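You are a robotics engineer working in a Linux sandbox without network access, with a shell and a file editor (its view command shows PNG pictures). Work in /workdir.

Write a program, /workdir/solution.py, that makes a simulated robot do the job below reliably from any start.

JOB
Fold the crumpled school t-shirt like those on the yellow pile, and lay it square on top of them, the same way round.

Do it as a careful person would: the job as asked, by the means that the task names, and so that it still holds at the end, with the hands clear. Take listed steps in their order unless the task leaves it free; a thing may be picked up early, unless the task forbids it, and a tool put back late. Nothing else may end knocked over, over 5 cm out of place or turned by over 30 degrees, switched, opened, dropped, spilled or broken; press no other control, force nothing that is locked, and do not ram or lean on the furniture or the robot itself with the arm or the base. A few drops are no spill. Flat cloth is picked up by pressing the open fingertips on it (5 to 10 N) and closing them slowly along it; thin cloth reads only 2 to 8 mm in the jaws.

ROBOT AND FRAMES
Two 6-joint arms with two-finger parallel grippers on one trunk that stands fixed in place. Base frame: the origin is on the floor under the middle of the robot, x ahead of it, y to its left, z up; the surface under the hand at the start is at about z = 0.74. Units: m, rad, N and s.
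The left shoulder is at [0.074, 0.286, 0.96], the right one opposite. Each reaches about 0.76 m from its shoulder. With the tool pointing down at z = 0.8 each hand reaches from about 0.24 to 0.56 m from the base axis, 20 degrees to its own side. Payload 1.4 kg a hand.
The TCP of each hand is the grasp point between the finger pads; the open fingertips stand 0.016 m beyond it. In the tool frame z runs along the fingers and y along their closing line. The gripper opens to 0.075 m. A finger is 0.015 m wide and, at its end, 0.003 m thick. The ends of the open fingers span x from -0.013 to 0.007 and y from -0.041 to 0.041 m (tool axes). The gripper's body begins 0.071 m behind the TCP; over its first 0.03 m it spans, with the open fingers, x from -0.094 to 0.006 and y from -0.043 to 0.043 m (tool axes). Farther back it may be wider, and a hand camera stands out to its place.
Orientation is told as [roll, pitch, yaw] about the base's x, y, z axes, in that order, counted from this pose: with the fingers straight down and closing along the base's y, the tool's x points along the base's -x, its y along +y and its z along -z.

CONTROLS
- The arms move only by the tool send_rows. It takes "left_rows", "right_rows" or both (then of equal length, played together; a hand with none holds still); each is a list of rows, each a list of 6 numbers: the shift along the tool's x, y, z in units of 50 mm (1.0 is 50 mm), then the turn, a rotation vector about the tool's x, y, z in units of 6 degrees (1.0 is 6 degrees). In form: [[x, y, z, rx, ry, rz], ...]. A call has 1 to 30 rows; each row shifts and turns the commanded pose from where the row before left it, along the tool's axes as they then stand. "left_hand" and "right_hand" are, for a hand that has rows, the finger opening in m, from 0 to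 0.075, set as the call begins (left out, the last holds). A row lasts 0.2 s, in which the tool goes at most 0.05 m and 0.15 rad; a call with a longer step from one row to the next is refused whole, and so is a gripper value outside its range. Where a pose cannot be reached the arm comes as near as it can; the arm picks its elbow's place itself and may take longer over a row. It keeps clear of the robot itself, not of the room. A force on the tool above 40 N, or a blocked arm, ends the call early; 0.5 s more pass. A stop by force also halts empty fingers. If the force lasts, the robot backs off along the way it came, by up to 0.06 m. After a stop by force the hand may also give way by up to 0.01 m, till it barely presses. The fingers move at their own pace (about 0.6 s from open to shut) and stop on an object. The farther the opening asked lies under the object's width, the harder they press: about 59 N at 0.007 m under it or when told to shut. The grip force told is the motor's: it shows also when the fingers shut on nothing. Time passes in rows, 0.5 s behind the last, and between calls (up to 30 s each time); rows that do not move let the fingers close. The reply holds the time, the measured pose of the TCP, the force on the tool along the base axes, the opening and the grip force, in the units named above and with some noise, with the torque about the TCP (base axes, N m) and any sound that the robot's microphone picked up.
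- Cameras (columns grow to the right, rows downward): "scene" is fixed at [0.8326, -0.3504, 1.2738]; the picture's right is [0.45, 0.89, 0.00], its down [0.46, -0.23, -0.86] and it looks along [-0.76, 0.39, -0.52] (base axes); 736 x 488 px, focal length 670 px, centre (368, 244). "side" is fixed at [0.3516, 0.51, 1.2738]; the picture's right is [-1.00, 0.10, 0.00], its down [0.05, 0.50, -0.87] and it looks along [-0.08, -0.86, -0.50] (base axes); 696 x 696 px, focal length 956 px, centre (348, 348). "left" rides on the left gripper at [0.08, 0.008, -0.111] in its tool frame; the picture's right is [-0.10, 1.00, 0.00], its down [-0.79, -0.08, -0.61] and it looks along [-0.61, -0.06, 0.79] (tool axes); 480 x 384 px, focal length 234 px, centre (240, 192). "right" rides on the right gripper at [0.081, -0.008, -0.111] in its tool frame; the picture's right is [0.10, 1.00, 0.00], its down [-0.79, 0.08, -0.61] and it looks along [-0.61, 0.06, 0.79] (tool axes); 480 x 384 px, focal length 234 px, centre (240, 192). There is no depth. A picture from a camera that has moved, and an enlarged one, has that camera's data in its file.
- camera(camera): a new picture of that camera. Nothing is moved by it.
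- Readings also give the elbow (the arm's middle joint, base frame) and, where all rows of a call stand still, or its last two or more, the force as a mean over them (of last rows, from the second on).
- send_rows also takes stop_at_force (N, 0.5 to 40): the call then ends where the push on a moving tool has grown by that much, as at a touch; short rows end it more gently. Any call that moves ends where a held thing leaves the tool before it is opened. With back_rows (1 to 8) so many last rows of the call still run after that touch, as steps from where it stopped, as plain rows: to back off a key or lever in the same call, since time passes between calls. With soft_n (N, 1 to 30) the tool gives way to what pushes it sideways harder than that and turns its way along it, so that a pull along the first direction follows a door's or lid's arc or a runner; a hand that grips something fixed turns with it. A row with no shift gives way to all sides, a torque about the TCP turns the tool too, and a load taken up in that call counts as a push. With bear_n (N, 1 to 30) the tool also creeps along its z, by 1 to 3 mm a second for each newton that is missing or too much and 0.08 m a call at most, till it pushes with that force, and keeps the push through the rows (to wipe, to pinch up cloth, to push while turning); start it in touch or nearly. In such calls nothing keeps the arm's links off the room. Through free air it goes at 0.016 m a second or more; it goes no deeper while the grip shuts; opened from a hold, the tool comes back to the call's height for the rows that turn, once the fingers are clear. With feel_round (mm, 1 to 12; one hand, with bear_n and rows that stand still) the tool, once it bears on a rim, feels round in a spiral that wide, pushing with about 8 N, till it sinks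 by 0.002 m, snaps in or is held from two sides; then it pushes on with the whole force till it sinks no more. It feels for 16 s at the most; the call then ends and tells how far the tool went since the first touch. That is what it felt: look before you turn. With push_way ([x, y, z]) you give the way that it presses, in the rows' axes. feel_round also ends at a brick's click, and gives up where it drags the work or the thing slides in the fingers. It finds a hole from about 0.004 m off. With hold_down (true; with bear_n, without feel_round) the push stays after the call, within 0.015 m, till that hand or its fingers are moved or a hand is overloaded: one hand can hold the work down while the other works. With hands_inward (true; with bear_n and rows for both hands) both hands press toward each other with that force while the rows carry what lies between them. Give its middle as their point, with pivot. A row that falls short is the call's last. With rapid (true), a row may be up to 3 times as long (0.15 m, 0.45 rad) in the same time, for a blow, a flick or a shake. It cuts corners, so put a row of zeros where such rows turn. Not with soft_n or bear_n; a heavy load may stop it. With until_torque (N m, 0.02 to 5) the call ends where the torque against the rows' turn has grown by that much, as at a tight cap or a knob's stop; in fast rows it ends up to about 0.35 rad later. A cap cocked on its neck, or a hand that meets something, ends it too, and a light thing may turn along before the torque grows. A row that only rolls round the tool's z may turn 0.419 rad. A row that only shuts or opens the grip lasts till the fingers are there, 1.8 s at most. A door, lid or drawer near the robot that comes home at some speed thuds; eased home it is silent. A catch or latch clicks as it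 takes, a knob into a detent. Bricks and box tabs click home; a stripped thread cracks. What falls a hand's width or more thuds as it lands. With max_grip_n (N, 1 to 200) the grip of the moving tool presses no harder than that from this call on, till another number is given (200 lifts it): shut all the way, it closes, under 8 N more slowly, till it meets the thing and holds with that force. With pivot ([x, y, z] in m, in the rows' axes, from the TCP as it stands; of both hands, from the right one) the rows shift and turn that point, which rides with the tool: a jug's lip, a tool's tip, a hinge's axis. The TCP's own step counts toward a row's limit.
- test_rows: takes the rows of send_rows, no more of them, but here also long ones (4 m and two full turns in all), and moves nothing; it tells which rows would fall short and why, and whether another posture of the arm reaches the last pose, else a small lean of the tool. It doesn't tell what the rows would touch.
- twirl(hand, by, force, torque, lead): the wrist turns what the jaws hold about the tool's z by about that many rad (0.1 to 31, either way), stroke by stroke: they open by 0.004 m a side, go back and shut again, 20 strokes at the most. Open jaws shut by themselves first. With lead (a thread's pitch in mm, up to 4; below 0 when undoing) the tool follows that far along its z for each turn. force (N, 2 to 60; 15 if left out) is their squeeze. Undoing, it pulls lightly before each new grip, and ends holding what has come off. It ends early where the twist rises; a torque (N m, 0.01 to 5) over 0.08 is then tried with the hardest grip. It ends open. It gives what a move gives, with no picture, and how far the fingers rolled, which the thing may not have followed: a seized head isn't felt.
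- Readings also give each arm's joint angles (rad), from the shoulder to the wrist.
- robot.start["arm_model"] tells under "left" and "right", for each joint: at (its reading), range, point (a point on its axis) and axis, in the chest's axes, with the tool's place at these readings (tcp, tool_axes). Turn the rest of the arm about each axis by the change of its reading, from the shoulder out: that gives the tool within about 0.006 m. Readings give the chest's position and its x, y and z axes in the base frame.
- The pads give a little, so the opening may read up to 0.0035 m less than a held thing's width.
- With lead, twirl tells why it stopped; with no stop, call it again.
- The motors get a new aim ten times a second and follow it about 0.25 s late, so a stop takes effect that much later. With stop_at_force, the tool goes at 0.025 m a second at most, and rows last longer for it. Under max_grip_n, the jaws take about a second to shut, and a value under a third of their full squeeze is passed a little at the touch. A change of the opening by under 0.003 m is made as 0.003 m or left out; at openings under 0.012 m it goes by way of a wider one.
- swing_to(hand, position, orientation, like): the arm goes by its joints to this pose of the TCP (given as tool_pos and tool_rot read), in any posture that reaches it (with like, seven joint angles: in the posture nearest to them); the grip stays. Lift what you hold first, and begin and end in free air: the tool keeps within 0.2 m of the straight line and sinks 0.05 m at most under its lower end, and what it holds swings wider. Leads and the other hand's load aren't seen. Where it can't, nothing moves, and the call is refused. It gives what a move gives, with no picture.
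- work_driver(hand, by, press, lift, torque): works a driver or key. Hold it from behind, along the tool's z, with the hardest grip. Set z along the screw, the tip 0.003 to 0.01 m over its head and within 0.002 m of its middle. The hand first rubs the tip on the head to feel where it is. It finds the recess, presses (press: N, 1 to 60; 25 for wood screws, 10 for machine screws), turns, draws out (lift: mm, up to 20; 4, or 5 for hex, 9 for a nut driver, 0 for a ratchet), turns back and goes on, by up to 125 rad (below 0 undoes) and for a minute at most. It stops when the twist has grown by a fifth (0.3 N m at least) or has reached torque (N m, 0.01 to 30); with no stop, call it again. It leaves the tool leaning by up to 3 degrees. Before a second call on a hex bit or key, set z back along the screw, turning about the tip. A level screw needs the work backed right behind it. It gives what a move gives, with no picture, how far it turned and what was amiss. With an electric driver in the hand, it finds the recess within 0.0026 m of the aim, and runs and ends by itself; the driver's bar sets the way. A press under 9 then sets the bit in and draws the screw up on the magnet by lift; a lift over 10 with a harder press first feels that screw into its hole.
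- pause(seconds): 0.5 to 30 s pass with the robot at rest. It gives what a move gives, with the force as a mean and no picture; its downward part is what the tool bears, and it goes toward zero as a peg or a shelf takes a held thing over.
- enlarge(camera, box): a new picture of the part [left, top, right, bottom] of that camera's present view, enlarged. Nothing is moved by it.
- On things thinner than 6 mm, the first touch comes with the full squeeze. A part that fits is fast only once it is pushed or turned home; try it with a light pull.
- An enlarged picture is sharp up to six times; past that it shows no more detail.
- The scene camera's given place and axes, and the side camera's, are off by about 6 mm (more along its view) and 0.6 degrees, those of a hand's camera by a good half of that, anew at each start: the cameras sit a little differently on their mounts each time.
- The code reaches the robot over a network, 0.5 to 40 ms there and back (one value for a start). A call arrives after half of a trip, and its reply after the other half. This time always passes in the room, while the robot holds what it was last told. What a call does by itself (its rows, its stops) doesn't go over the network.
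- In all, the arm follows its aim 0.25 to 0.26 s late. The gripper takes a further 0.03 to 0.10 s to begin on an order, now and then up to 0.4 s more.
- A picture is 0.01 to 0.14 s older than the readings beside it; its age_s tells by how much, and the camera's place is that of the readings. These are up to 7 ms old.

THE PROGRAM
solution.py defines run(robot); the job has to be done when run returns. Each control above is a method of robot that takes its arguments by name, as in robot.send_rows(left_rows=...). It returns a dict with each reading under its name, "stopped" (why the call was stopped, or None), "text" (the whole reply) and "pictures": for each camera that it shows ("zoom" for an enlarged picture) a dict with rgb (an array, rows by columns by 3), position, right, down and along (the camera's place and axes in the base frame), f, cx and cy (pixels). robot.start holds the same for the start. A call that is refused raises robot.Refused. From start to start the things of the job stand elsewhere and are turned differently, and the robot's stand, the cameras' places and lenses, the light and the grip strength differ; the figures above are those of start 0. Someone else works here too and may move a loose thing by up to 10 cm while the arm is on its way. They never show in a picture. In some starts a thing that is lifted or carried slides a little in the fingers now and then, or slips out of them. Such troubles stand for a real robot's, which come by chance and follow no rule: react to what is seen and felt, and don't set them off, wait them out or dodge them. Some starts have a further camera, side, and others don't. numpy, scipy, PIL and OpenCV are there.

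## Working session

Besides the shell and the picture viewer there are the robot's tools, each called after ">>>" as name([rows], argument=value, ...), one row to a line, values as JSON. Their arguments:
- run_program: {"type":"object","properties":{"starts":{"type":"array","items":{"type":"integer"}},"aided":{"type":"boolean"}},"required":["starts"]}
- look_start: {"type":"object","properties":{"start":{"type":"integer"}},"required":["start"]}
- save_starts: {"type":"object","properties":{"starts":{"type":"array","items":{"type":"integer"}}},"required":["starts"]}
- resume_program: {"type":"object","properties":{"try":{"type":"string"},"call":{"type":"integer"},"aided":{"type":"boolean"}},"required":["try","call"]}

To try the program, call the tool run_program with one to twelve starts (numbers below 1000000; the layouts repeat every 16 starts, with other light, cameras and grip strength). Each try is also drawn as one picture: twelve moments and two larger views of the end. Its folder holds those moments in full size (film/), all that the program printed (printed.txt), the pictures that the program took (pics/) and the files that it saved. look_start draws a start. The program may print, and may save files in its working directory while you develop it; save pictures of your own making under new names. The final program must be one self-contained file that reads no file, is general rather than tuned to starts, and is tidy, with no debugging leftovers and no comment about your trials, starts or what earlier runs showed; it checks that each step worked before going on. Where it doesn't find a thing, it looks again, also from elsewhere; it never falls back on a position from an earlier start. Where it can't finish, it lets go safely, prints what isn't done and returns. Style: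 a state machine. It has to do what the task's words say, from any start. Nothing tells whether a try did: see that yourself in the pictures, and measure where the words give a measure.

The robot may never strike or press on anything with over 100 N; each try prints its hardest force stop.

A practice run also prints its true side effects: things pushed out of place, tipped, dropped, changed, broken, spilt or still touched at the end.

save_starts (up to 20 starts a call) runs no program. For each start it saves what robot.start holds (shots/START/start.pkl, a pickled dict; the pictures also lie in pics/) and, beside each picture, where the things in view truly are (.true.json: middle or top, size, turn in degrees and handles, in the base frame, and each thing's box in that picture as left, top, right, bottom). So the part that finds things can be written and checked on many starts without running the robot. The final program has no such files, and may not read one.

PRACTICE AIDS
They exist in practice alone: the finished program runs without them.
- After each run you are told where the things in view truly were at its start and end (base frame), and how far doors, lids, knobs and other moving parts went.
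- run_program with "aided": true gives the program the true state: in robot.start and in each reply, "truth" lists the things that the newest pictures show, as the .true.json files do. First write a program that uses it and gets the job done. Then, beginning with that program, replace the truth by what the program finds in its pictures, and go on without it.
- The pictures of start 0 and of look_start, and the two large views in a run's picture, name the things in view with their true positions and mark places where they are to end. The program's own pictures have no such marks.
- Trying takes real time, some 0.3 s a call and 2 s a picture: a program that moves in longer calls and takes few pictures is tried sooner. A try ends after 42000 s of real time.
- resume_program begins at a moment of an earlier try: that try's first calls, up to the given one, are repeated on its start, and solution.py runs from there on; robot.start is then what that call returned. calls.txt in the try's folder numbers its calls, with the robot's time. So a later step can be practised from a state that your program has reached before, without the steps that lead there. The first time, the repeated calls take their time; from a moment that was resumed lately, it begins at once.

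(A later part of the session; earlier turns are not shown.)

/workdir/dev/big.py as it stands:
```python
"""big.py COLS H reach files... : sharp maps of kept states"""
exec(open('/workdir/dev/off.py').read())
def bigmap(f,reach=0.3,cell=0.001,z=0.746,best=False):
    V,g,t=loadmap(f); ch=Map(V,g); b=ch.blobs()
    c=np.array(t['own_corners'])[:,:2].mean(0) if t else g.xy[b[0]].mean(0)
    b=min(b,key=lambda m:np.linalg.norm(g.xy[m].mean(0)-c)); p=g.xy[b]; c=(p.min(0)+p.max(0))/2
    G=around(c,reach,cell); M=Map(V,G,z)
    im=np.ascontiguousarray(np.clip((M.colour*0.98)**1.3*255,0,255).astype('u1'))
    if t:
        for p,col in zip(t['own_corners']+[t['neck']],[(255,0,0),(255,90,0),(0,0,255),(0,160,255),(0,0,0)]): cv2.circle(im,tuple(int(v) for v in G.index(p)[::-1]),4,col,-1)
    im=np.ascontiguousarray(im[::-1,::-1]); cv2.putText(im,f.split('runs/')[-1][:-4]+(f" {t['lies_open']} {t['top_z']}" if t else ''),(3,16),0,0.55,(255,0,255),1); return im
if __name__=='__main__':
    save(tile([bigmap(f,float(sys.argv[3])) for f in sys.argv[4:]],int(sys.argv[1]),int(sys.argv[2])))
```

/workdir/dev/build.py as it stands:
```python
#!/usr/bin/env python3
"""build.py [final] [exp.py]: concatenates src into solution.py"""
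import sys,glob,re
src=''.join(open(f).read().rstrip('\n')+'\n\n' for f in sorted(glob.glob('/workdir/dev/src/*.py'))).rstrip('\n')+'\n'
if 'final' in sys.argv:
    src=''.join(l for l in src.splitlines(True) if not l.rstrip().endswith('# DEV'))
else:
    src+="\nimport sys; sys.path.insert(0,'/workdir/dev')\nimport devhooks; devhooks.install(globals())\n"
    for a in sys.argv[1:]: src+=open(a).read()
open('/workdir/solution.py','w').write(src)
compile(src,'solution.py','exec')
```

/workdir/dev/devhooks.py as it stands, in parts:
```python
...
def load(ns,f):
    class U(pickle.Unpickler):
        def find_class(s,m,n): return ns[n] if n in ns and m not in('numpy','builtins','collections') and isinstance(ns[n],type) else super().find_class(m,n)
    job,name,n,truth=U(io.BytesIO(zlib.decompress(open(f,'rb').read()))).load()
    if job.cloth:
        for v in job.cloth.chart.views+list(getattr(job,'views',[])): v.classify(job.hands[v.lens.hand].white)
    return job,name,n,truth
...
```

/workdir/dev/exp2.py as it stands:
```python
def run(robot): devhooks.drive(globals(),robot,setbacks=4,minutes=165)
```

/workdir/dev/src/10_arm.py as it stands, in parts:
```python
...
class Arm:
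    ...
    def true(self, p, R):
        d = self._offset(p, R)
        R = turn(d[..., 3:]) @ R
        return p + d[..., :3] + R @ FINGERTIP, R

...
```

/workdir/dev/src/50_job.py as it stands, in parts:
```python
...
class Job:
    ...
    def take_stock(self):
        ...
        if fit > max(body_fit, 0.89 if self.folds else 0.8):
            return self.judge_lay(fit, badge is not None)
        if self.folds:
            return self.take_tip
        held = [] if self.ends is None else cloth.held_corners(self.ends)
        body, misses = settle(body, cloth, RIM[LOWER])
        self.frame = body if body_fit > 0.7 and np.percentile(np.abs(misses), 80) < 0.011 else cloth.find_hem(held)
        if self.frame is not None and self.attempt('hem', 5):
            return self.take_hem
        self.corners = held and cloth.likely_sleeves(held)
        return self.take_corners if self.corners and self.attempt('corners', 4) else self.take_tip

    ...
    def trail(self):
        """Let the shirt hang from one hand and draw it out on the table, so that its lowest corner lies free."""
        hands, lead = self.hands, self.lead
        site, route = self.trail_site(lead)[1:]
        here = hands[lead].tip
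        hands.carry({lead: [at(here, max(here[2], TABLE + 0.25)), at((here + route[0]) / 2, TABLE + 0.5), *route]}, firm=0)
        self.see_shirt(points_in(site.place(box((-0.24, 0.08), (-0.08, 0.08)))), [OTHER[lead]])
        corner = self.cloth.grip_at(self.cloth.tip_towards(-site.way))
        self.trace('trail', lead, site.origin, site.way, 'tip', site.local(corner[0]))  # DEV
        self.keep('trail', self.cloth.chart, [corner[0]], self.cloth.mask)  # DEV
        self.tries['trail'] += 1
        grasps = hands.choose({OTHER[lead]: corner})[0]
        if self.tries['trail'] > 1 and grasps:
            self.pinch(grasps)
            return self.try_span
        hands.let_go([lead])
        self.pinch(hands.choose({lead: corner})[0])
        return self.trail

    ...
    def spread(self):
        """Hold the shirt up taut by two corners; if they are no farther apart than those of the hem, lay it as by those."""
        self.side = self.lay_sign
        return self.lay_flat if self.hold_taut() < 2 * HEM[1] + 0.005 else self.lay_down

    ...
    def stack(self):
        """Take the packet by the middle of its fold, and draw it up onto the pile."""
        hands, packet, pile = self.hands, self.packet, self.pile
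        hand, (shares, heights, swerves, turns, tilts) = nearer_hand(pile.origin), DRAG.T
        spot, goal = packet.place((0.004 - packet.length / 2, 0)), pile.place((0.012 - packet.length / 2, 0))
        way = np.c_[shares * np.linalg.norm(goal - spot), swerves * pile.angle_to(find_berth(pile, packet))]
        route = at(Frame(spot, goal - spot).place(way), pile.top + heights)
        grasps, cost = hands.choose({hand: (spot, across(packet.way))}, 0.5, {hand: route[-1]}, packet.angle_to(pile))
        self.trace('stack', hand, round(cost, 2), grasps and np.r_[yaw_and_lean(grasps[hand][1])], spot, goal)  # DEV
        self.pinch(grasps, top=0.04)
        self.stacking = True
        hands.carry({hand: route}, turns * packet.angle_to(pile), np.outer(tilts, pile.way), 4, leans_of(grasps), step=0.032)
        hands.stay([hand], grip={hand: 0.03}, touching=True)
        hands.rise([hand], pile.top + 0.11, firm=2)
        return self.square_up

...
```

```bash
cd /workdir && python - <<'EOF'
import pickle,glob
for s in (32,34,35,39,40,42,47):
    m=sorted(glob.glob(f'runs/029_start{s}/m*_stacked.pkl'))[-1]
    print(s,pickle.load(open(m,'rb'))['truth'])
EOF
grep -h "stacked truth" runs/029_start{32,39,40}/log.txt | cut -c1-260; python - <<'EOF'
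import json
d=json.load(open('/workdir/shots/0/pics/000_scene.true.json')) if __import__('os').path.exists('/workdir/shots/0/pics/000_scene.true.json') else None
print(d)
EOF
ls shots/0 shots/0/pics
```

```text
32 {'name': 'yellow school t-shirt', 'centre': [0.349, -0.465, 0.793], 'corners': [[0.249, -0.383, 0.795], [0.246, -0.553, 0.795], [0.46, -0.554, 0.803], [0.463, -0.381, 0.796]], 'top_z': 0.813, 'own_corners': [[0.431, -0.412, 0.792], [0.439, -0.498, 0.794], [0.38, -0.436, 0.789], [0.387, -0.486, 0.791]], 'lies_open': 0.28, 'neck': [0.464, -0.469, 0.782]}
34 {'name': 'yellow school t-shirt', 'centre': [0.301, -0.411, 0.792], 'corners': [[0.192, -0.332, 0.793], [0.206, -0.506, 0.794], [0.412, -0.507, 0.79], [0.396, -0.309, 0.799]], 'top_z': 0.81, 'own_corners': [[0.382, -0.354, 0.792], [0.383, -0.434, 0.79], [0.346, -0.375, 0.79], [0.344, -0.421, 0.795]], 'lies_open': 0.3, 'neck': [0.418, -0.405, 0.783]}
35 {'name': 'yellow school t-shirt', 'centre': [0.292, -0.702, 0.793], 'corners': [[0.184, -0.624, 0.798], [0.198, -0.794, 0.786], [0.412, -0.784, 0.792], [0.397, -0.61, 0.797]], 'top_z': 0.814, 'own_corners': [[0.373, -0.643, 0.789], [0.373, -0.741, 0.79], [0.341, -0.656, 0.796], [0.331, -0.736, 0.786]], 'lies_open': 0.29, 'neck': [0.407, -0.688, 0.783]}
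39 {'name': 'yellow school t-shirt', 'centre': [0.398, -0.417, 0.795], 'corners': [[0.296, -0.333, 0.799], [0.303, -0.507, 0.803], [0.512, -0.491, 0.801], [0.505, -0.331, 0.805]], 'top_z': 0.816, 'own_corners': [[0.484, -0.359, 0.795], [0.482, -0.452, 0.791], [0.431, -0.404, 0.794], [0.46, -0.436, 0.788]], 'lies_open': 0.27, 'neck': [0.509, -0.424, 0.783]}
40 {'name': 'yellow school t-shirt', 'centre': [0.403, -0.324, 0.793], 'corners': [[0.309, -0.234, 0.796], [0.295, -0.409, 0.791], [0.513, -0.414, 0.798], [0.504, -0.22, 0.781]], 'top_z': 0.816, 'own_corners': [[0.491, -0.296, 0.79], [0.476, -0.378, 0.789], [0.464, -0.323, 0.791], [0.462, -0.353, 0.787]], 'lies_open': 0.3, 'neck': [0.521, -0.329, 0.783]}
42 {'name': 'yellow school t-shirt', 'centre': [0.4, -0.706, 0.793], 'corners': [[0.282, -0.631, 0.796], [0.322, -0.8, 0.796], [0.513, -0.78, 0.782], [0.494, -0.615, 0.795]], 'top_z': 0.821, 'own_corners': [[0.481, -0.646, 0.792], [0.514, -0.753, 0.79], [0.436, -0.681, 0.791], [0.444, -0.741, 0.79]], 'lies_open': 0.28, 'neck': [0.509, -0.698, 0.803]}
47 {'name': 'yellow school t-shirt', 'centre': [0.301, -0.411, 0.792], 'corners': [[0.205, -0.322, 0.794], [0.212, -0.511, 0.805], [0.416, -0.493, 0.797], [0.407, -0.322, 0.79]], 'top_z': 0.815, 'own_corners': [[0.38, -0.306, 0.784], [0.387, -0.455, 0.791], [0.337, -0.414, 0.786], [0.329, -0.435, 0.794]], 'lies_open': 0.31, 'neck': [0.413, -0.403, 0.783]}
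[180 324s 7717] stacked truth [[0.434, -0.422, 0.792], [0.437, -0.507, 0.793], [0.382, -0.441, 0.789], [0.384, -0.491, 0.791]] [0.464, -0.484, 0.782] 0.28 0.814 {0.77: [0.351, -0.465, -89.0], 0.75: [0.365, -0.461, -91.0]}
[191 339s 7889] stacked truth [[0.431, -0.412, 0.792], [0.439, -0.498, 0.794], [0.38, -0.436, 0.789], [0.387, -0.486, 0.791]] [0.464, -0.469, 0.782] 0.28 0.813 {0.77: [0.351, -0.465, -89.0], 0.75: [0.365, -0.461, -91.0]}
[142 265s 6098] stacked truth [[0.484, -0.36, 0.795], [0.479, -0.458, 0.791], [0.43, -0.406, 0.794], [0.458, -0.439, 0.788]] [0.505, -0.429, 0.783] 0.28 0.816 {0.77: [0.404, -0.415, -88.0], 0.75: [0.415, -0.41, -91.0]}
[153 279s 6328] stacked truth [[0.484, -0.359, 0.795], [0.482, -0.452, 0.791], [0.431, -0.404, 0.794], [0.46, -0.436, 0.788]] [0.509, -0.424, 0.783] 0.27 0.816 {0.77: [0.404, -0.415, -88.0], 0.75: [0.415, -0.41, -91.0]}
[150 270s 6478] stacked truth [[0.493, -0.315, 0.789], [0.47, -0.391, 0.789], [0.462, -0.339, 0.792], [0.455, -0.368, 0.788]] [0.517, -0.36, 0.783] 0.29 0.816 {0.77: [0.407, -0.32, -87.0], 0.75: [0.415, -0.311, -91.0]}
[161 284s 6648] stacked truth [[0.491, -0.296, 0.79], [0.476, -0.378, 0.789], [0.464, -0.323, 0.791], [0.462, -0.353, 0.787]] [0.521, -0.329, 0.783] 0.3 0.816 {0.77: [0.407, -0.32, -87.0], 0.75: [0.415, -0.311, -91.0]}
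{'time_s': 0.0, 'things': [{'name': 'yellow school t-shirt', 'centre': [0.441, -0.003, 0.77], 'corners': [[0.333, 0.01, 0.742], [0.394, -0.091, 0.775], [0.53, -0.048, 0.79], [0.451, 0.125, 0.758]], 'top_z': 0.818, 'own_corners': [[0.405, 0.003, 0.741], [0.405, 0.061, 0.742], [0.392, 0.022, 0.763], [0.475, 0.002, 0.741]], 'lies_open': 0.21, 'neck': [0.464, 0.065, 0.743], 'box': [399, 350, 598, 488]}, {'name': 'folded school t-shirt', 'centre': [0.355, -0.465, 0.771], 'size': [0.189, 0.229, 0.021], 'yaw': -89.0, 'tilt': 0, 'foot_top_z': [0.761, 0.782], 'box': [0, 409, 102, 488]}, {'name': 'folded school t-shirt', 'centre': [0.365, -0.461, 0.75], 'size': [0.189, 0.229, 0.021], 'yaw': -91.0, 'tilt': 0, 'foot_top_z': [0.738, 0.762], 'box': [82, 426, 109, 488]}]}
shots/0:
pics
start.pkl

shots/0/pics:
000_left.json
000_left.png
000_left.true.json
000_right.json
000_right.png
000_right.true.json
000_scene.json
000_scene.png
000_scene.true.json
000_side.json
000_side.png
000_side.true.json
```

```bash
cd /workdir && for r in 026 028 029; do for d in runs/${r}_start*; do echo "$d $(grep -E '^\[.*END' $d/log.txt | cut -c1-22) log:$(stat -c %y $d/log.txt | cut -c12-19) first:$(ls -tr --full-time $d | sed -n 2p | awk '{print $7}' | cut -c1-8) film:$(stat -c %y $d/film.png | cut -c12-19)"; done | head -12; done
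```

```text
runs/026_start0 [151 262s 4428] END No log:16:01:33 first:00:00:00 film:00:00:00
runs/026_start1 [249 480s 8145] END re log:17:04:10 first:00:00:00 film:00:00:00
runs/026_start10 [287 500s 7820] END No log:16:58:07 first:00:00:00 film:00:00:00
runs/026_start11 [232 445s 8527] END sp log:17:09:55 first:00:00:00 film:00:00:00
runs/026_start15 [184 318s 5164] END No log:16:14:29 first:00:00:00 film:00:00:00
runs/026_start2 [204 347s 5496] END No log:16:19:59 first:00:00:00 film:00:00:00
runs/026_start3 [268 469s 8186] END sp log:17:04:51 first:00:00:00 film:00:00:00
runs/026_start5 [67 104s 2087] END rec log:15:22:34 first:00:00:00 film:00:00:00
runs/026_start6 [253 465s 7444] END re log:16:51:50 first:00:00:00 film:00:00:00
runs/026_start7 [158 292s 4967] END No log:16:10:34 first:00:00:00 film:00:00:00
runs/026_start8 [144 253s 4112] END No log:15:56:52 first:00:00:00 film:00:00:00
runs/026_start9 [308 536s 8401] END sp log:17:08:27 first:00:00:00 film:00:00:00
runs/028_start16 [226 402s 8339] END No log:20:58:28 first:00:00:00 film:00:00:00
runs/028_start17 [207 384s 8508] END No log:21:00:19 first:00:00:00 film:00:00:00
runs/028_start18 [170 310s 8147] END la log:20:55:29 first:00:00:00 film:00:00:00
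runs/028_start19 [256 406s 8499] END re log:21:00:10 first:00:00:00 film:00:00:00
runs/028_start21 [219 376s 8162] END la log:20:55:23 first:00:00:00 film:00:00:00
runs/028_start22 [172 316s 7498] END No log:20:44:27 first:00:00:00 film:00:00:00
runs/028_start23 [157 282s 5547] END No log:20:10:56 first:00:00:00 film:00:00:00
runs/028_start24 [151 257s 5090] END No log:20:03:15 first:00:00:00 film:00:00:00
runs/028_start25 [171 304s 7252] END No log:20:39:24 first:00:00:00 film:00:00:00
runs/028_start26 [155 300s 8385] END tr log:20:59:12 first:00:00:00 film:00:00:00
runs/028_start27 [178 316s 8146] END st log:20:55:27 first:00:00:00 film:00:00:00
runs/028_start31 [176 315s 8106] END sp log:20:53:38 first:00:00:00 film:00:00:00
runs/029_start28 [199 308s 6290] END No log:03:15:52 first:00:00:00 film:00:00:00
runs/029_start32 [194 343s 7900] END No log:03:43:27 first:00:00:00 film:00:00:00
runs/029_start33 [187 301s 6541] END re log:03:20:52 first:00:00:00 film:00:00:00
runs/029_start34 [199 361s 7441] END No log:03:35:52 first:00:00:00 film:00:00:00
runs/029_start35 [316 570s 9818] END No log:04:15:28 first:00:00:00 film:00:00:00
runs/029_start37 [332 554s 8895] END re log:04:00:05 first:00:00:00 film:00:00:00
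runs/029_start38 [240 466s 9947] END ta log:04:16:50 first:00:00:00 film:00:00:00
runs/029_start39 [155 282s 6336] END No log:03:16:39 first:00:00:00 film:00:00:00
runs/029_start40 [164 286s 6659] END No log:03:22:45 first:00:00:00 film:00:00:00
runs/029_start41 [152 232s 3910] END re log:02:36:12 first:00:00:00 film:00:00:00
runs/029_start42 [246 437s 8771] END No log:03:57:14 first:00:00:00 film:00:00:00
runs/029_start47 [180 323s 6814] END No log:03:24:34 first:00:00:00 film:00:00:00
```

```bash
cd /workdir && ls -ld --full-time runs/026_start0 runs/026_start9 runs/027* runs/028_start16 runs/028_start31 runs/029_start32 runs/029_start47 dev/src_v* | awk '{print $6,substr($7,1,8),$9}'; for f in runs/026_start0 runs/028_start16 runs/029_start32 runs/029_start38; do stat -c '%n birth %w change %z' $f/film.png $f/log.txt; done; ls -l --full-time -tr dev/*.py /tmp/*.py | awk '{print $6,substr($7,1,8),$9}' | tail -42
```

```text
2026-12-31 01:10:44 dev/src_v1
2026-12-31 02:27:47 dev/src_v2
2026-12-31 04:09:02 dev/src_v3
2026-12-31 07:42:41 dev/src_v4
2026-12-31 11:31:51 dev/src_v5
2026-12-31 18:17:44 dev/src_v6
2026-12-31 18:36:29 dev/src_v7
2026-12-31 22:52:49 dev/src_v7b
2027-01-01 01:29:14 dev/src_v8
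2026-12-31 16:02:06 runs/026_start0
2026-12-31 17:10:07 runs/026_start9
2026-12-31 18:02:29 runs/027_start0
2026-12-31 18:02:30 runs/027_start1
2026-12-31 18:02:26 runs/027_start2
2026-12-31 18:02:31 runs/027_start3
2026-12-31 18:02:32 runs/027_start5
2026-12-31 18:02:31 runs/027_start6
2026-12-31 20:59:12 runs/028_start16
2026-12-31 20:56:01 runs/028_start31
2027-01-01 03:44:12 runs/029_start32
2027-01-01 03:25:29 runs/029_start47
runs/026_start0/film.png birth 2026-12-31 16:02:06.344802944 +0000 change 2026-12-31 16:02:06.348802944 +0000
runs/026_start0/log.txt birth 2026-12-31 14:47:45.489003276 +0000 change 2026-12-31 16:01:33.774883243 +0000
runs/028_start16/film.png birth 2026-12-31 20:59:12.076002410 +0000 change 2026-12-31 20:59:12.080002410 +0000
runs/028_start16/log.txt birth 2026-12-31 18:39:29.722665955 +0000 change 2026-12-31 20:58:28.774861638 +0000
runs/029_start32/film.png birth 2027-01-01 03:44:12.602911101 +0000 change 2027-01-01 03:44:12.602911101 +0000
runs/029_start32/log.txt birth 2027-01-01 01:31:47.779267894 +0000 change 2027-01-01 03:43:27.285344526 +0000
runs/029_start38/film.png birth 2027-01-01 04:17:33.746821231 +0000 change 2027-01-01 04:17:33.746821231 +0000
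runs/029_start38/log.txt birth 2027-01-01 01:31:03.159269898 +0000 change 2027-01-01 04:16:50.402873312 +0000
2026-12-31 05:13:00 /tmp/dry2.py
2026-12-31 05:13:00 dev/dry2.py
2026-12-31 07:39:37 /tmp/study2.py
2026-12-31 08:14:05 dev/dry3.py
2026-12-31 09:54:58 dev/dry.py
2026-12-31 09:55:08 dev/exp3.py
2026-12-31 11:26:58 /tmp/cal.py
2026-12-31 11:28:06 /tmp/cal2.py
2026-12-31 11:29:50 /tmp/t1.py
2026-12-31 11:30:22 /tmp/cal3.py
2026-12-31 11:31:51 dev/off.py
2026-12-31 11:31:51 /tmp/cal4.py
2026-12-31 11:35:20 /tmp/m.py
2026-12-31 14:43:03 /tmp/t9.py
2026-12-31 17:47:30 dev/seq.py
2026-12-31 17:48:32 dev/rows.py
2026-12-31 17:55:10 dev/exp_cal.py
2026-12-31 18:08:12 dev/cal.py
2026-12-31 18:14:07 dev/calfit.py
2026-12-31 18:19:24 dev/ed.py
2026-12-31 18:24:22 dev/spreads.py
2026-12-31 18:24:51 dev/stockfeat.py
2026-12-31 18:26:44 dev/devhooks.py
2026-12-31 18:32:40 /tmp/t10.py
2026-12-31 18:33:10 dev/rollmap.py
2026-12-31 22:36:39 dev/lays.py
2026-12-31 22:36:55 dev/layshow.py
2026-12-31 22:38:20 /tmp/t.py
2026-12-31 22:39:21 /tmp/t3.py
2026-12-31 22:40:07 /tmp/t2.py
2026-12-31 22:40:27 /tmp/t4.py
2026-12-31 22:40:50 /tmp/e.py
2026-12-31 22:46:24 /tmp/rollgap.py
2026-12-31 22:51:22 /tmp/st.py
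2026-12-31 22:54:24 dev/replay.py
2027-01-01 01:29:13 dev/exp2.py
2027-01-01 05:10:39 dev/rp2.py
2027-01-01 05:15:28 /tmp/mis.py
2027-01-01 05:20:51 /tmp/e1.py
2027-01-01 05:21:37 /tmp/e2.py
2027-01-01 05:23:57 /tmp/e3.py
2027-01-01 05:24:37 dev/fake.py
```

```bash
cd /workdir && echo "def run(robot): devhooks.drive(globals(),robot,setbacks=5,minutes=155,limit=150)" > dev/exp2.py && python dev/build.py dev/exp2.py && cp -r dev/src dev/src_v9
```

```text
(no output)
```

>>> run_program(starts=[48,49,50,51,53,54,55,56,57,58,59,60], aided=true)

```text
start 48: the program ran to its end; ended at 268 s after 144 calls; force stops 0; side effects: none; picture: runs/030_start48/film.png
truly, at the start (base frame, m): yellow school t-shirt middle [0.441, -0.003, 0.77], its own corners (two of the hem, then the upper outer ends) [[0.405, 0.003, 0.741], [0.405, 0.061, 0.742], [0.392, 0.022, 0.763], [0.475, 0.002, 0.741]], the middle of its top edge [0.464, 0.065, 0.743], 21% lying open; folded school t-shirt middle [0.355, -0.465, 0.771], turned -89.0 degrees; folded school t-shirt middle [0.365, -0.461, 0.75], turned -91.0 degrees
truly, at the end (base frame, m): yellow school t-shirt middle [0.445, 0.039, 0.753], its own corners (two of the hem, then the upper outer ends) [[0.586, -0.112, 0.742], [0.621, 0.051, 0.742], [0.3, 0.175, 0.745], [0.472, -0.094, 0.768]], the middle of its top edge [0.286, 0.054, 0.742], 48% lying open
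take_corners the shirt is not folded

start 49: the program ran to its end; ended at 358 s after 187 calls; force stops 0; side effects: none; picture: runs/030_start49/film.png
truly, at the start (base frame, m): yellow school t-shirt middle [0.442, -0.376, 0.77], its own corners (two of the hem, then the upper outer ends) [[0.41, -0.358, 0.741], [0.43, -0.303, 0.742], [0.405, -0.336, 0.763], [0.475, -0.383, 0.741]], the middle of its top edge [0.487, -0.32, 0.743], 21% lying open
truly, at the end (base frame, m): yellow school t-shirt middle [0.351, -0.713, 0.793], its own corners (two of the hem, then the upper outer ends) [[0.45, -0.662, 0.789], [0.444, -0.738, 0.791], [0.399, -0.698, 0.801], [0.399, -0.752, 0.792]], the middle of its top edge [0.461, -0.71, 0.783], 29% lying open; folded school t-shirt middle [0.351, -0.715, 0.771], turned -89.0 degrees; folded school t-shirt middle [0.364, -0.711, 0.75], turned -91.0 degrees
None None

start 50: the program ran to its end; ended at 394 s after 200 calls; force stops 0; side effects: sh tee is still touched; picture: runs/030_start50/film.png
truly, at the start (base frame, m): yellow school t-shirt middle [0.399, -0.025, 0.77], its own corners (two of the hem, then the upper outer ends) [[0.363, -0.025, 0.741], [0.353, 0.032, 0.742], [0.347, -0.009, 0.763], [0.432, -0.014, 0.741]], the middle of its top edge [0.411, 0.046, 0.743], 21% lying open; folded school t-shirt middle [0.305, -0.415, 0.771], turned -89.0 degrees; folded school t-shirt middle [0.315, -0.411, 0.75], turned -91.0 degrees
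truly, at the end (base frame, m): yellow school t-shirt middle [0.3, -0.419, 0.794], its own corners (two of the hem, then the upper outer ends) [[0.386, -0.364, 0.791], [0.388, -0.449, 0.791], [0.335, -0.38, 0.799], [0.348, -0.458, 0.802]], the middle of its top edge [0.419, -0.431, 0.782], 27% lying open; folded school t-shirt middle [0.305, -0.415, 0.771], turned -89.0 degrees; folded school t-shirt middle [0.315, -0.41, 0.75], turned -91.0 degrees
recover the folded shirt is not on the pile

start 51: the program ran to its end; ended at 361 s after 206 calls; force stops 0; side effects: none; picture: runs/030_start51/film.png
truly, at the start (base frame, m): yellow school t-shirt middle [0.411, -0.283, 0.77], its own corners (two of the hem, then the upper outer ends) [[0.375, -0.276, 0.741], [0.377, -0.217, 0.742], [0.363, -0.256, 0.763], [0.445, -0.278, 0.741]], the middle of its top edge [0.437, -0.215, 0.743], 21% lying open; folded school t-shirt middle [0.305, -0.715, 0.771], turned -89.0 degrees; folded school t-shirt middle [0.315, -0.711, 0.75], turned -91.0 degrees
truly, at the end (base frame, m): yellow school t-shirt middle [0.299, -0.712, 0.793], its own corners (two of the hem, then the upper outer ends) [[0.393, -0.677, 0.79], [0.377, -0.773, 0.793], [0.34, -0.681, 0.795], [0.339, -0.754, 0.791]], the middle of its top edge [0.411, -0.694, 0.784], 28% lying open; folded school t-shirt middle [0.304, -0.715, 0.771], turned -89.0 degrees; folded school t-shirt middle [0.315, -0.711, 0.75], turned -91.0 degrees
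None None

start 53: the program ran to its end; ended at 290 s after 167 calls; force stops 0; side effects: sh tee is still touched; picture: runs/030_start53/film.png
truly, at the start (base frame, m): yellow school t-shirt middle [0.499, -0.33, 0.77], its own corners (two of the hem, then the upper outer ends) [[0.463, -0.323, 0.741], [0.465, -0.264, 0.742], [0.451, -0.304, 0.763], [0.533, -0.325, 0.741]], the middle of its top edge [0.524, -0.262, 0.743], 21% lying open; folded school t-shirt middle [0.405, -0.665, 0.771], turned -89.0 degrees; folded school t-shirt middle [0.415, -0.661, 0.75], turned -91.0 degrees
truly, at the end (base frame, m): yellow school t-shirt middle [0.287, -0.229, 1.135], its own corners (two of the hem, then the upper outer ends) [[0.264, -0.087, 0.945], [0.316, -0.37, 0.921], [0.317, -0.501, 1.214], [0.229, 0.015, 1.224]], the middle of its top edge [0.278, -0.23, 1.151], 14% lying open
lay_down the shirt is not folded

start 54: the program ran to its end; ended at 379 s after 205 calls; force stops 0; side effects: none; picture: runs/030_start54/film.png
truly, at the start (base frame, m): yellow school t-shirt middle [0.447, -0.181, 0.77], its own corners (two of the hem, then the upper outer ends) [[0.416, -0.163, 0.741], [0.437, -0.108, 0.742], [0.411, -0.141, 0.763], [0.481, -0.188, 0.741]], the middle of its top edge [0.493, -0.126, 0.743], 21% lying open; folded school t-shirt middle [0.405, -0.515, 0.771], turned -89.0 degrees; folded school t-shirt middle [0.415, -0.511, 0.75], turned -91.0 degrees
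truly, at the end (base frame, m): yellow school t-shirt middle [0.404, -0.506, 0.795], its own corners (two of the hem, then the upper outer ends) [[0.479, -0.438, 0.79], [0.495, -0.549, 0.788], [0.449, -0.464, 0.791], [0.445, -0.531, 0.791]], the middle of its top edge [0.523, -0.499, 0.777], 28% lying open; folded school t-shirt middle [0.405, -0.515, 0.771], turned -89.0 degrees; folded school t-shirt middle [0.415, -0.511, 0.75], turned -91.0 degrees
None None

start 55: the program ran to its end; ended at 284 s after 156 calls; force stops 0; side effects: none; picture: runs/030_start55/film.png
truly, at the start (base frame, m): yellow school t-shirt middle [0.448, -0.061, 0.77], its own corners (two of the hem, then the upper outer ends) [[0.414, -0.047, 0.741], [0.426, 0.01, 0.742], [0.406, -0.026, 0.763], [0.482, -0.062, 0.741]], the middle of its top edge [0.485, 0.001, 0.743], 21% lying open; folded school t-shirt middle [0.405, -0.415, 0.771], turned -89.0 degrees; folded school t-shirt middle [0.415, -0.41, 0.75], turned -91.0 degrees
truly, at the end (base frame, m): yellow school t-shirt middle [0.403, -0.415, 0.792], its own corners (two of the hem, then the upper outer ends) [[0.488, -0.367, 0.792], [0.498, -0.457, 0.791], [0.447, -0.391, 0.792], [0.447, -0.448, 0.788]], the middle of its top edge [0.519, -0.424, 0.782], 30% lying open; folded school t-shirt middle [0.405, -0.415, 0.771], turned -89.0 degrees; folded school t-shirt middle [0.415, -0.41, 0.75], turned -91.0 degrees
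None None

start 56: the program ran to its end; ended at 283 s after 163 calls; force stops 0; side effects: none; picture: runs/030_start56/film.png
truly, at the start (base frame, m): yellow school t-shirt middle [0.459, 0.008, 0.77], its own corners (two of the hem, then the upper outer ends) [[0.429, 0.029, 0.741], [0.454, 0.082, 0.742], [0.426, 0.052, 0.763], [0.492, -0.001, 0.741]], the middle of its top edge [0.509, 0.06, 0.743], 21% lying open; folded school t-shirt middle [0.405, -0.315, 0.771], turned -89.0 degrees; folded school t-shirt middle [0.415, -0.311, 0.75], turned -91.0 degrees
truly, at the end (base frame, m): yellow school t-shirt middle [0.399, -0.314, 0.793], its own corners (two of the hem, then the upper outer ends) [[0.473, -0.257, 0.792], [0.486, -0.344, 0.789], [0.453, -0.264, 0.793], [0.446, -0.361, 0.795]], the middle of its top edge [0.517, -0.318, 0.782], 28% lying open; folded school t-shirt middle [0.404, -0.315, 0.771], turned -89.0 degrees; folded school t-shirt middle [0.415, -0.311, 0.75], turned -91.0 degrees
None None

start 57: the program ran to its end; ended at 388 s after 219 calls; force stops 0; side effects: none; picture: runs/030_start57/film.png
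truly, at the start (base frame, m): yellow school t-shirt middle [0.317, 0.301, 0.77], its own corners (two of the hem, then the upper outer ends) [[0.285, 0.318, 0.741], [0.304, 0.374, 0.742], [0.279, 0.34, 0.763], [0.351, 0.296, 0.741]], the middle of its top edge [0.361, 0.359, 0.743], 21% lying open; folded school t-shirt middle [0.305, -0.115, 0.771], turned -89.0 degrees; folded school t-shirt middle [0.315, -0.111, 0.75], turned -91.0 degrees
truly, at the end (base frame, m): yellow school t-shirt middle [0.3, -0.125, 0.793], its own corners (two of the hem, then the upper outer ends) [[0.394, -0.09, 0.796], [0.357, -0.196, 0.79], [0.34, -0.11, 0.786], [0.351, -0.175, 0.793]], the middle of its top edge [0.415, -0.13, 0.783], 28% lying open; folded school t-shirt middle [0.305, -0.115, 0.771], turned -89.0 degrees; folded school t-shirt middle [0.315, -0.111, 0.75], turned -91.0 degrees
take_back the shirt does not lie neatly on the pile

start 58: the program ran to its end; ended at 268 s after 151 calls; force stops 0; side effects: sh tee is still touched; picture: runs/030_start58/film.png
truly, at the start (base frame, m): yellow school t-shirt middle [0.418, -0.277, 0.77], its own corners (two of the hem, then the upper outer ends) [[0.388, -0.255, 0.741], [0.414, -0.203, 0.742], [0.385, -0.233, 0.763], [0.451, -0.287, 0.741]], the middle of its top edge [0.469, -0.226, 0.743], 21% lying open
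truly, at the end (base frame, m): yellow school t-shirt middle [0.499, -0.265, 0.758], its own corners (two of the hem, then the upper outer ends) [[0.498, -0.347, 0.741], [0.548, -0.167, 0.742], [0.599, -0.448, 0.741], [0.36, -0.071, 0.745]], the middle of its top edge [0.49, -0.252, 0.777], 34% lying open
trail the shirt is not folded

start 59: the program ran to its end; ended at 264 s after 153 calls; force stops 0; side effects: none; picture: runs/030_start59/film.png
truly, at the start (base frame, m): yellow school t-shirt middle [0.438, -0.023, 0.77], its own corners (two of the hem, then the upper outer ends) [[0.403, -0.01, 0.741], [0.415, 0.048, 0.742], [0.395, 0.011, 0.763], [0.472, -0.024, 0.741]], the middle of its top edge [0.473, 0.04, 0.743], 21% lying open; folded school t-shirt middle [0.405, -0.415, 0.771], turned -89.0 degrees; folded school t-shirt middle [0.415, -0.41, 0.75], turned -91.0 degrees
truly, at the end (base frame, m): yellow school t-shirt middle [0.408, -0.414, 0.792], its own corners (two of the hem, then the upper outer ends) [[0.485, -0.35, 0.792], [0.507, -0.47, 0.788], [0.438, -0.422, 0.792], [0.457, -0.438, 0.795]], the middle of its top edge [0.522, -0.415, 0.781], 30% lying open; folded school t-shirt middle [0.405, -0.415, 0.771], turned -89.0 degrees; folded school t-shirt middle [0.415, -0.41, 0.75], turned -91.0 degrees
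None None

start 60: the program ran to its end; ended at 377 s after 239 calls; force stops 0; side effects: sh tee is still touched; picture: runs/030_start60/film.png
truly, at the start (base frame, m): yellow school t-shirt middle [0.502, 0.113, 0.77], its own corners (two of the hem, then the upper outer ends) [[0.465, 0.109, 0.742], [0.449, 0.165, 0.742], [0.448, 0.124, 0.763], [0.533, 0.128, 0.741]], the middle of its top edge [0.505, 0.185, 0.743], 21% lying open
truly, at the end (base frame, m): yellow school t-shirt middle [0.275, 0.166, 1.19], its own corners (two of the hem, then the upper outer ends) [[0.246, 0.248, 1.034], [0.329, 0.37, 1.22], [0.235, 0.166, 1.077], [0.234, -0.038, 1.156]], the middle of its top edge [0.279, 0.008, 1.216], 25% lying open
lay_down the shirt is not folded
```

```bash
cd /workdir; for d in runs/030_start*; do echo "$d $(grep -E '^\[.*END' $d/log.txt | cut -c1-30) $(grep PATH $d/log.txt | sed 's/PATH survey take_tip start_afresh//; s/lay_down/LD/g; s/lay_flat/LF/g; s/take_corners/tc/g; s/take_hem/hem/g; s/square_up/sq/g; s/try_span/span/g')"; done; grep -H -E "SETBACK|Error" runs/030_start*/log.txt | cut -c1-200; grep -H "on pile" runs/030_start*/log.txt | cut -c10-200
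```

```text
runs/030_start48 [144 268s 9438] END take_corne  trail trail span LD tc spread LD hem LF hem LF hem LF tc spread LD tc spread LF
runs/030_start49 [186 358s 10122] END None None  trail trail span LD hem LF turn_over spread LD hem LF first_side second_side roll stage stage stage stack sq
runs/030_start50 [200 394s 10864] END recover t  trail trail span trail span LD hem LF tc spread LD hem LF turn_over spread LD hem LF first_side second_side roll stage stage stack !
runs/030_start51 [206 361s 10078] END None None  trail trail span LD tc spread LD hem LF turn_over spread LD hem LF first_side second_side roll stage stage stack sq sq
runs/030_start53 [167 290s 9399] END lay_down t PATH survey ! recover survey take_tip start_afresh trail trail span trail span LD tc spread LD tc trail span trail span LD tc spread
runs/030_start54 [205 379s 10258] END None None  trail trail span LD hem LF turn_over spread LD hem LF first_side second_side roll stage stage stage stack sq sq
runs/030_start55 [155 284s 8656] END None None  trail trail span LD hem LF first_side second_side roll stage stage stack sq sq
runs/030_start56 [163 282s 8288] END None None  trail trail span LD hem LF first_side second_side roll stage stage stage stack sq sq
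runs/030_start57 [219 388s 10482] END take_back  trail trail span LD tc spread LD hem LF first_side second_side roll stage stage stage stack sq sq sq sq sq
runs/030_start58 [151 268s 9391] END trail the   trail trail span LD tc spread LD tc spread LD tc spread LD tc spread LD take_tip start_afresh trail
runs/030_start59 [153 264s 7902] END None None  trail trail span LD hem LF first_side second_side roll stage stage stack sq sq
runs/030_start60 [239 377s 9390] END lay_down t  trail trail span LD hem LF first_side second_side roll stage stage stage ! recover stage ! recover stage ! recover stage ! recover stage ! recover stage take_tip start_afresh trail trail span
runs/030_start50/log.txt:[200 394s 10864] SETBACK stack a move fell short
runs/030_start53/log.txt:[33 36s 167] SETBACK survey no pile is in sight
runs/030_start60/log.txt:[133 225s 7447] SETBACK stage the folded shirt is out of reach
runs/030_start60/log.txt:[149 245s 7521] SETBACK stage the folded shirt is out of reach
runs/030_start60/log.txt:[165 265s 7590] SETBACK stage the folded shirt is out of reach
runs/030_start60/log.txt:[181 284s 7668] SETBACK stage the folded shirt is out of reach
runs/030_start60/log.txt:[197 303s 7747] SETBACK stage the folded shirt is out of reach
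start49/log.txt:[184 355s 10115] on pile [ 0.323 -0.718  0.797] pile [ 0.361 -0.714] 0.0 shift [0.01  0.003] 0.018 0.012 missed 0.071
start51/log.txt:[191 340s 9915] on pile [ 0.273 -0.695  0.801] pile [ 0.298 -0.716] 0.0 shift [-0.001 -0.008] -0.087 0.018 missed 0.069
start51/log.txt:[203 357s 10069] on pile [ 0.273 -0.704  0.8  ] pile [ 0.298 -0.716] 0.0 shift [-0.002  0.   ] -0.018 0.004 missed 0.066
start54/log.txt:[190 360s 10103] on pile [ 0.382 -0.509  0.803] pile [ 0.398 -0.514] 0.0 shift [-0.006 -0.005] -0.07 0.015 missed 0.098
start54/log.txt:[202 376s 10249] on pile [ 0.381 -0.513  0.803] pile [ 0.398 -0.514] 0.0 shift [-0.007 -0.002] -0.087 0.017 missed 0.088
start55/log.txt:[141 265s 8365] on pile [ 0.372 -0.419  0.798] pile [ 0.41  -0.414] 0.0 shift [0.013 0.001] 0.035 0.017 missed 0.08
start55/log.txt:[153 280s 8643] on pile [ 0.384 -0.416  0.797] pile [ 0.398 -0.415] 0.0 shift [-0.011  0.001] 0.035 0.015 missed 0.056
start56/log.txt:[148 264s 7966] on pile [ 0.384 -0.328  0.797] pile [ 0.399 -0.315] 0.0 shift [-0.007  0.008] 0.175 0.029 missed 0.071
start56/log.txt:[160 279s 8276] on pile [ 0.383 -0.319  0.797] pile [ 0.399 -0.315] 0.0 shift [-0.003  0.   ] 0.07 0.011 missed 0.067
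start57/log.txt:[171 326s 9912] on pile [ 0.285 -0.118  0.795] pile [ 0.299 -0.114] 0.0 shift [-0.011  0.011] 0.158 0.033 missed 0.092
start57/log.txt:[183 342s 10044] on pile [ 0.279 -0.105  0.795] pile [ 0.317 -0.119] 0.0 shift [ 0.015 -0.011] -0.053 0.024 missed 0.124
start57/log.txt:[195 357s 10157] on pile [ 0.294 -0.111  0.796] pile [ 0.299 -0.114] 0.0 shift [-0.017  0.006] 0.105 0.03 missed 0.101
start57/log.txt:[207 373s 10302] on pile [ 0.276 -0.106  0.796] pile [ 0.299 -0.122] -0.07 shift [-0.004 -0.015] -0.192 0.037 missed 0.09
start57/log.txt:[219 388s 10482] on pile [ 0.276 -0.12   0.796] pile [ 0.309 -0.114] 0.0 shift [0.009 0.018] 0.228 0.045 missed 0.085
start59/log.txt:[138 245s 7565] on pile [ 0.376 -0.416  0.798] pile [ 0.417 -0.413] 0.0 shift [ 0.017 -0.001] 0.0 0.017 missed 0.096
start59/log.txt:[150 260s 7888] on pile [ 0.39  -0.416  0.797] pile [ 0.4   -0.414] 0.0 shift [-0.012  0.002] 0.0 0.012 missed 0.081
```

```bash
cd /workdir && cat dev/seq.py | head -30; python dev/seq.py 030 7 280 0.36 '48:stock' '58:stock' '53:stock' ; grep -hE "\] (stock|lay|taut|pair|STATE (take_h|take_c|spread|lay_|take_t))" runs/030_start48/log.txt | cut -c1-190 | grep -v "stock truth"
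```

```text
"""seq.py RUN COLS H reach start:regex ... : sharp maps"""
import sys; A=sys.argv[1:]; __name__='x'
exec(open('/workdir/dev/big.py').read())
import re,os
ims=[]
for a in A[4:]:
    ss,pat=a.split(':')
    for s in ss.split(','):
        fs=[f for f in sorted(glob.glob(f'/workdir/runs/{A[0]}_start{s}/m*.pkl')) if re.search(pat.rstrip('$^'),os.path.basename(f))]
        if pat.endswith('$'): fs=fs[-1:]
        if pat.endswith('^'): fs=fs[:1]
        for f in fs: ims.append(bigmap(f,float(A[3]),z=0.79 if 'stacked' in f else 0.752 if 'packet' in f else 0.746))
save(tile(ims,int(A[1]),int(A[2])))
[30 34s 165] stock 0.216 0.251 [ 0.175 -0.177] [0.643 0.766] False
[30 34s 165] STATE take_tip
[55 88s 3149] taut 0.437
[55 88s 3149] STATE lay_down
[61 100s 3870] stock 0.489 0.548 [ 0.773 -0.244] [-0.766  0.643] False
[61 100s 3870] STATE take_corners
[66 108s 4077] STATE spread
[70 115s 4548] taut 0.473
[70 115s 4548] STATE lay_down
[76 126s 4966] stock 0.602 0.691 [ 0.363 -0.174] [0.966 0.259] False
[76 126s 4967] STATE take_hem
[76 126s 4967] pair -2.61 1 span 0.2880046537320762
[80 135s 5175] STATE lay_flat
[80 135s 5175] lay site [0.27 0.05] [ 0.94  -0.342]
[90 155s 5907] stock 0.793 0.839 [0.209 0.07 ] [ 0.94  -0.342] False
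[90 155s 5907] STATE take_hem
[90 155s 5907] pair -2.62 1 span 0.29381751045127164
[95 163s 6201] STATE lay_flat
[95 163s 6201] lay site [0.27 0.05] [ 0.94  -0.342]
[102 179s 7180] stock 0.771 0.841 [0.202 0.056] [ 0.94  -0.342] False
[102 179s 7180] STATE take_hem
[102 179s 7180] pair -2.62 1 span 0.29451852735789325
[107 187s 7339] STATE lay_flat
[107 187s 7339] lay site [0.27 0.05] [ 0.94  -0.342]
[117 205s 7794] stock 0.744 0.807 [0.188 0.082] [ 0.906 -0.423] False
[117 205s 7794] STATE take_corners
[121 215s 7955] STATE spread
[124 221s 8224] taut 0.337
[124 221s 8224] STATE lay_down
[130 234s 8578] stock 0.703 0.72 [0.603 0.238] [-0.259 -0.966] False
[130 234s 8578] STATE take_corners
[134 244s 8709] STATE spread
[136 250s 8951] taut 0.209
[136 250s 8951] STATE lay_flat
[136 250s 8952] lay site [0.3  0.17] [ 0.766 -0.643]
[144 268s 9438] stock 0.507 0.56 [ 0.606 -0.105] [-0.766  0.643] False
```

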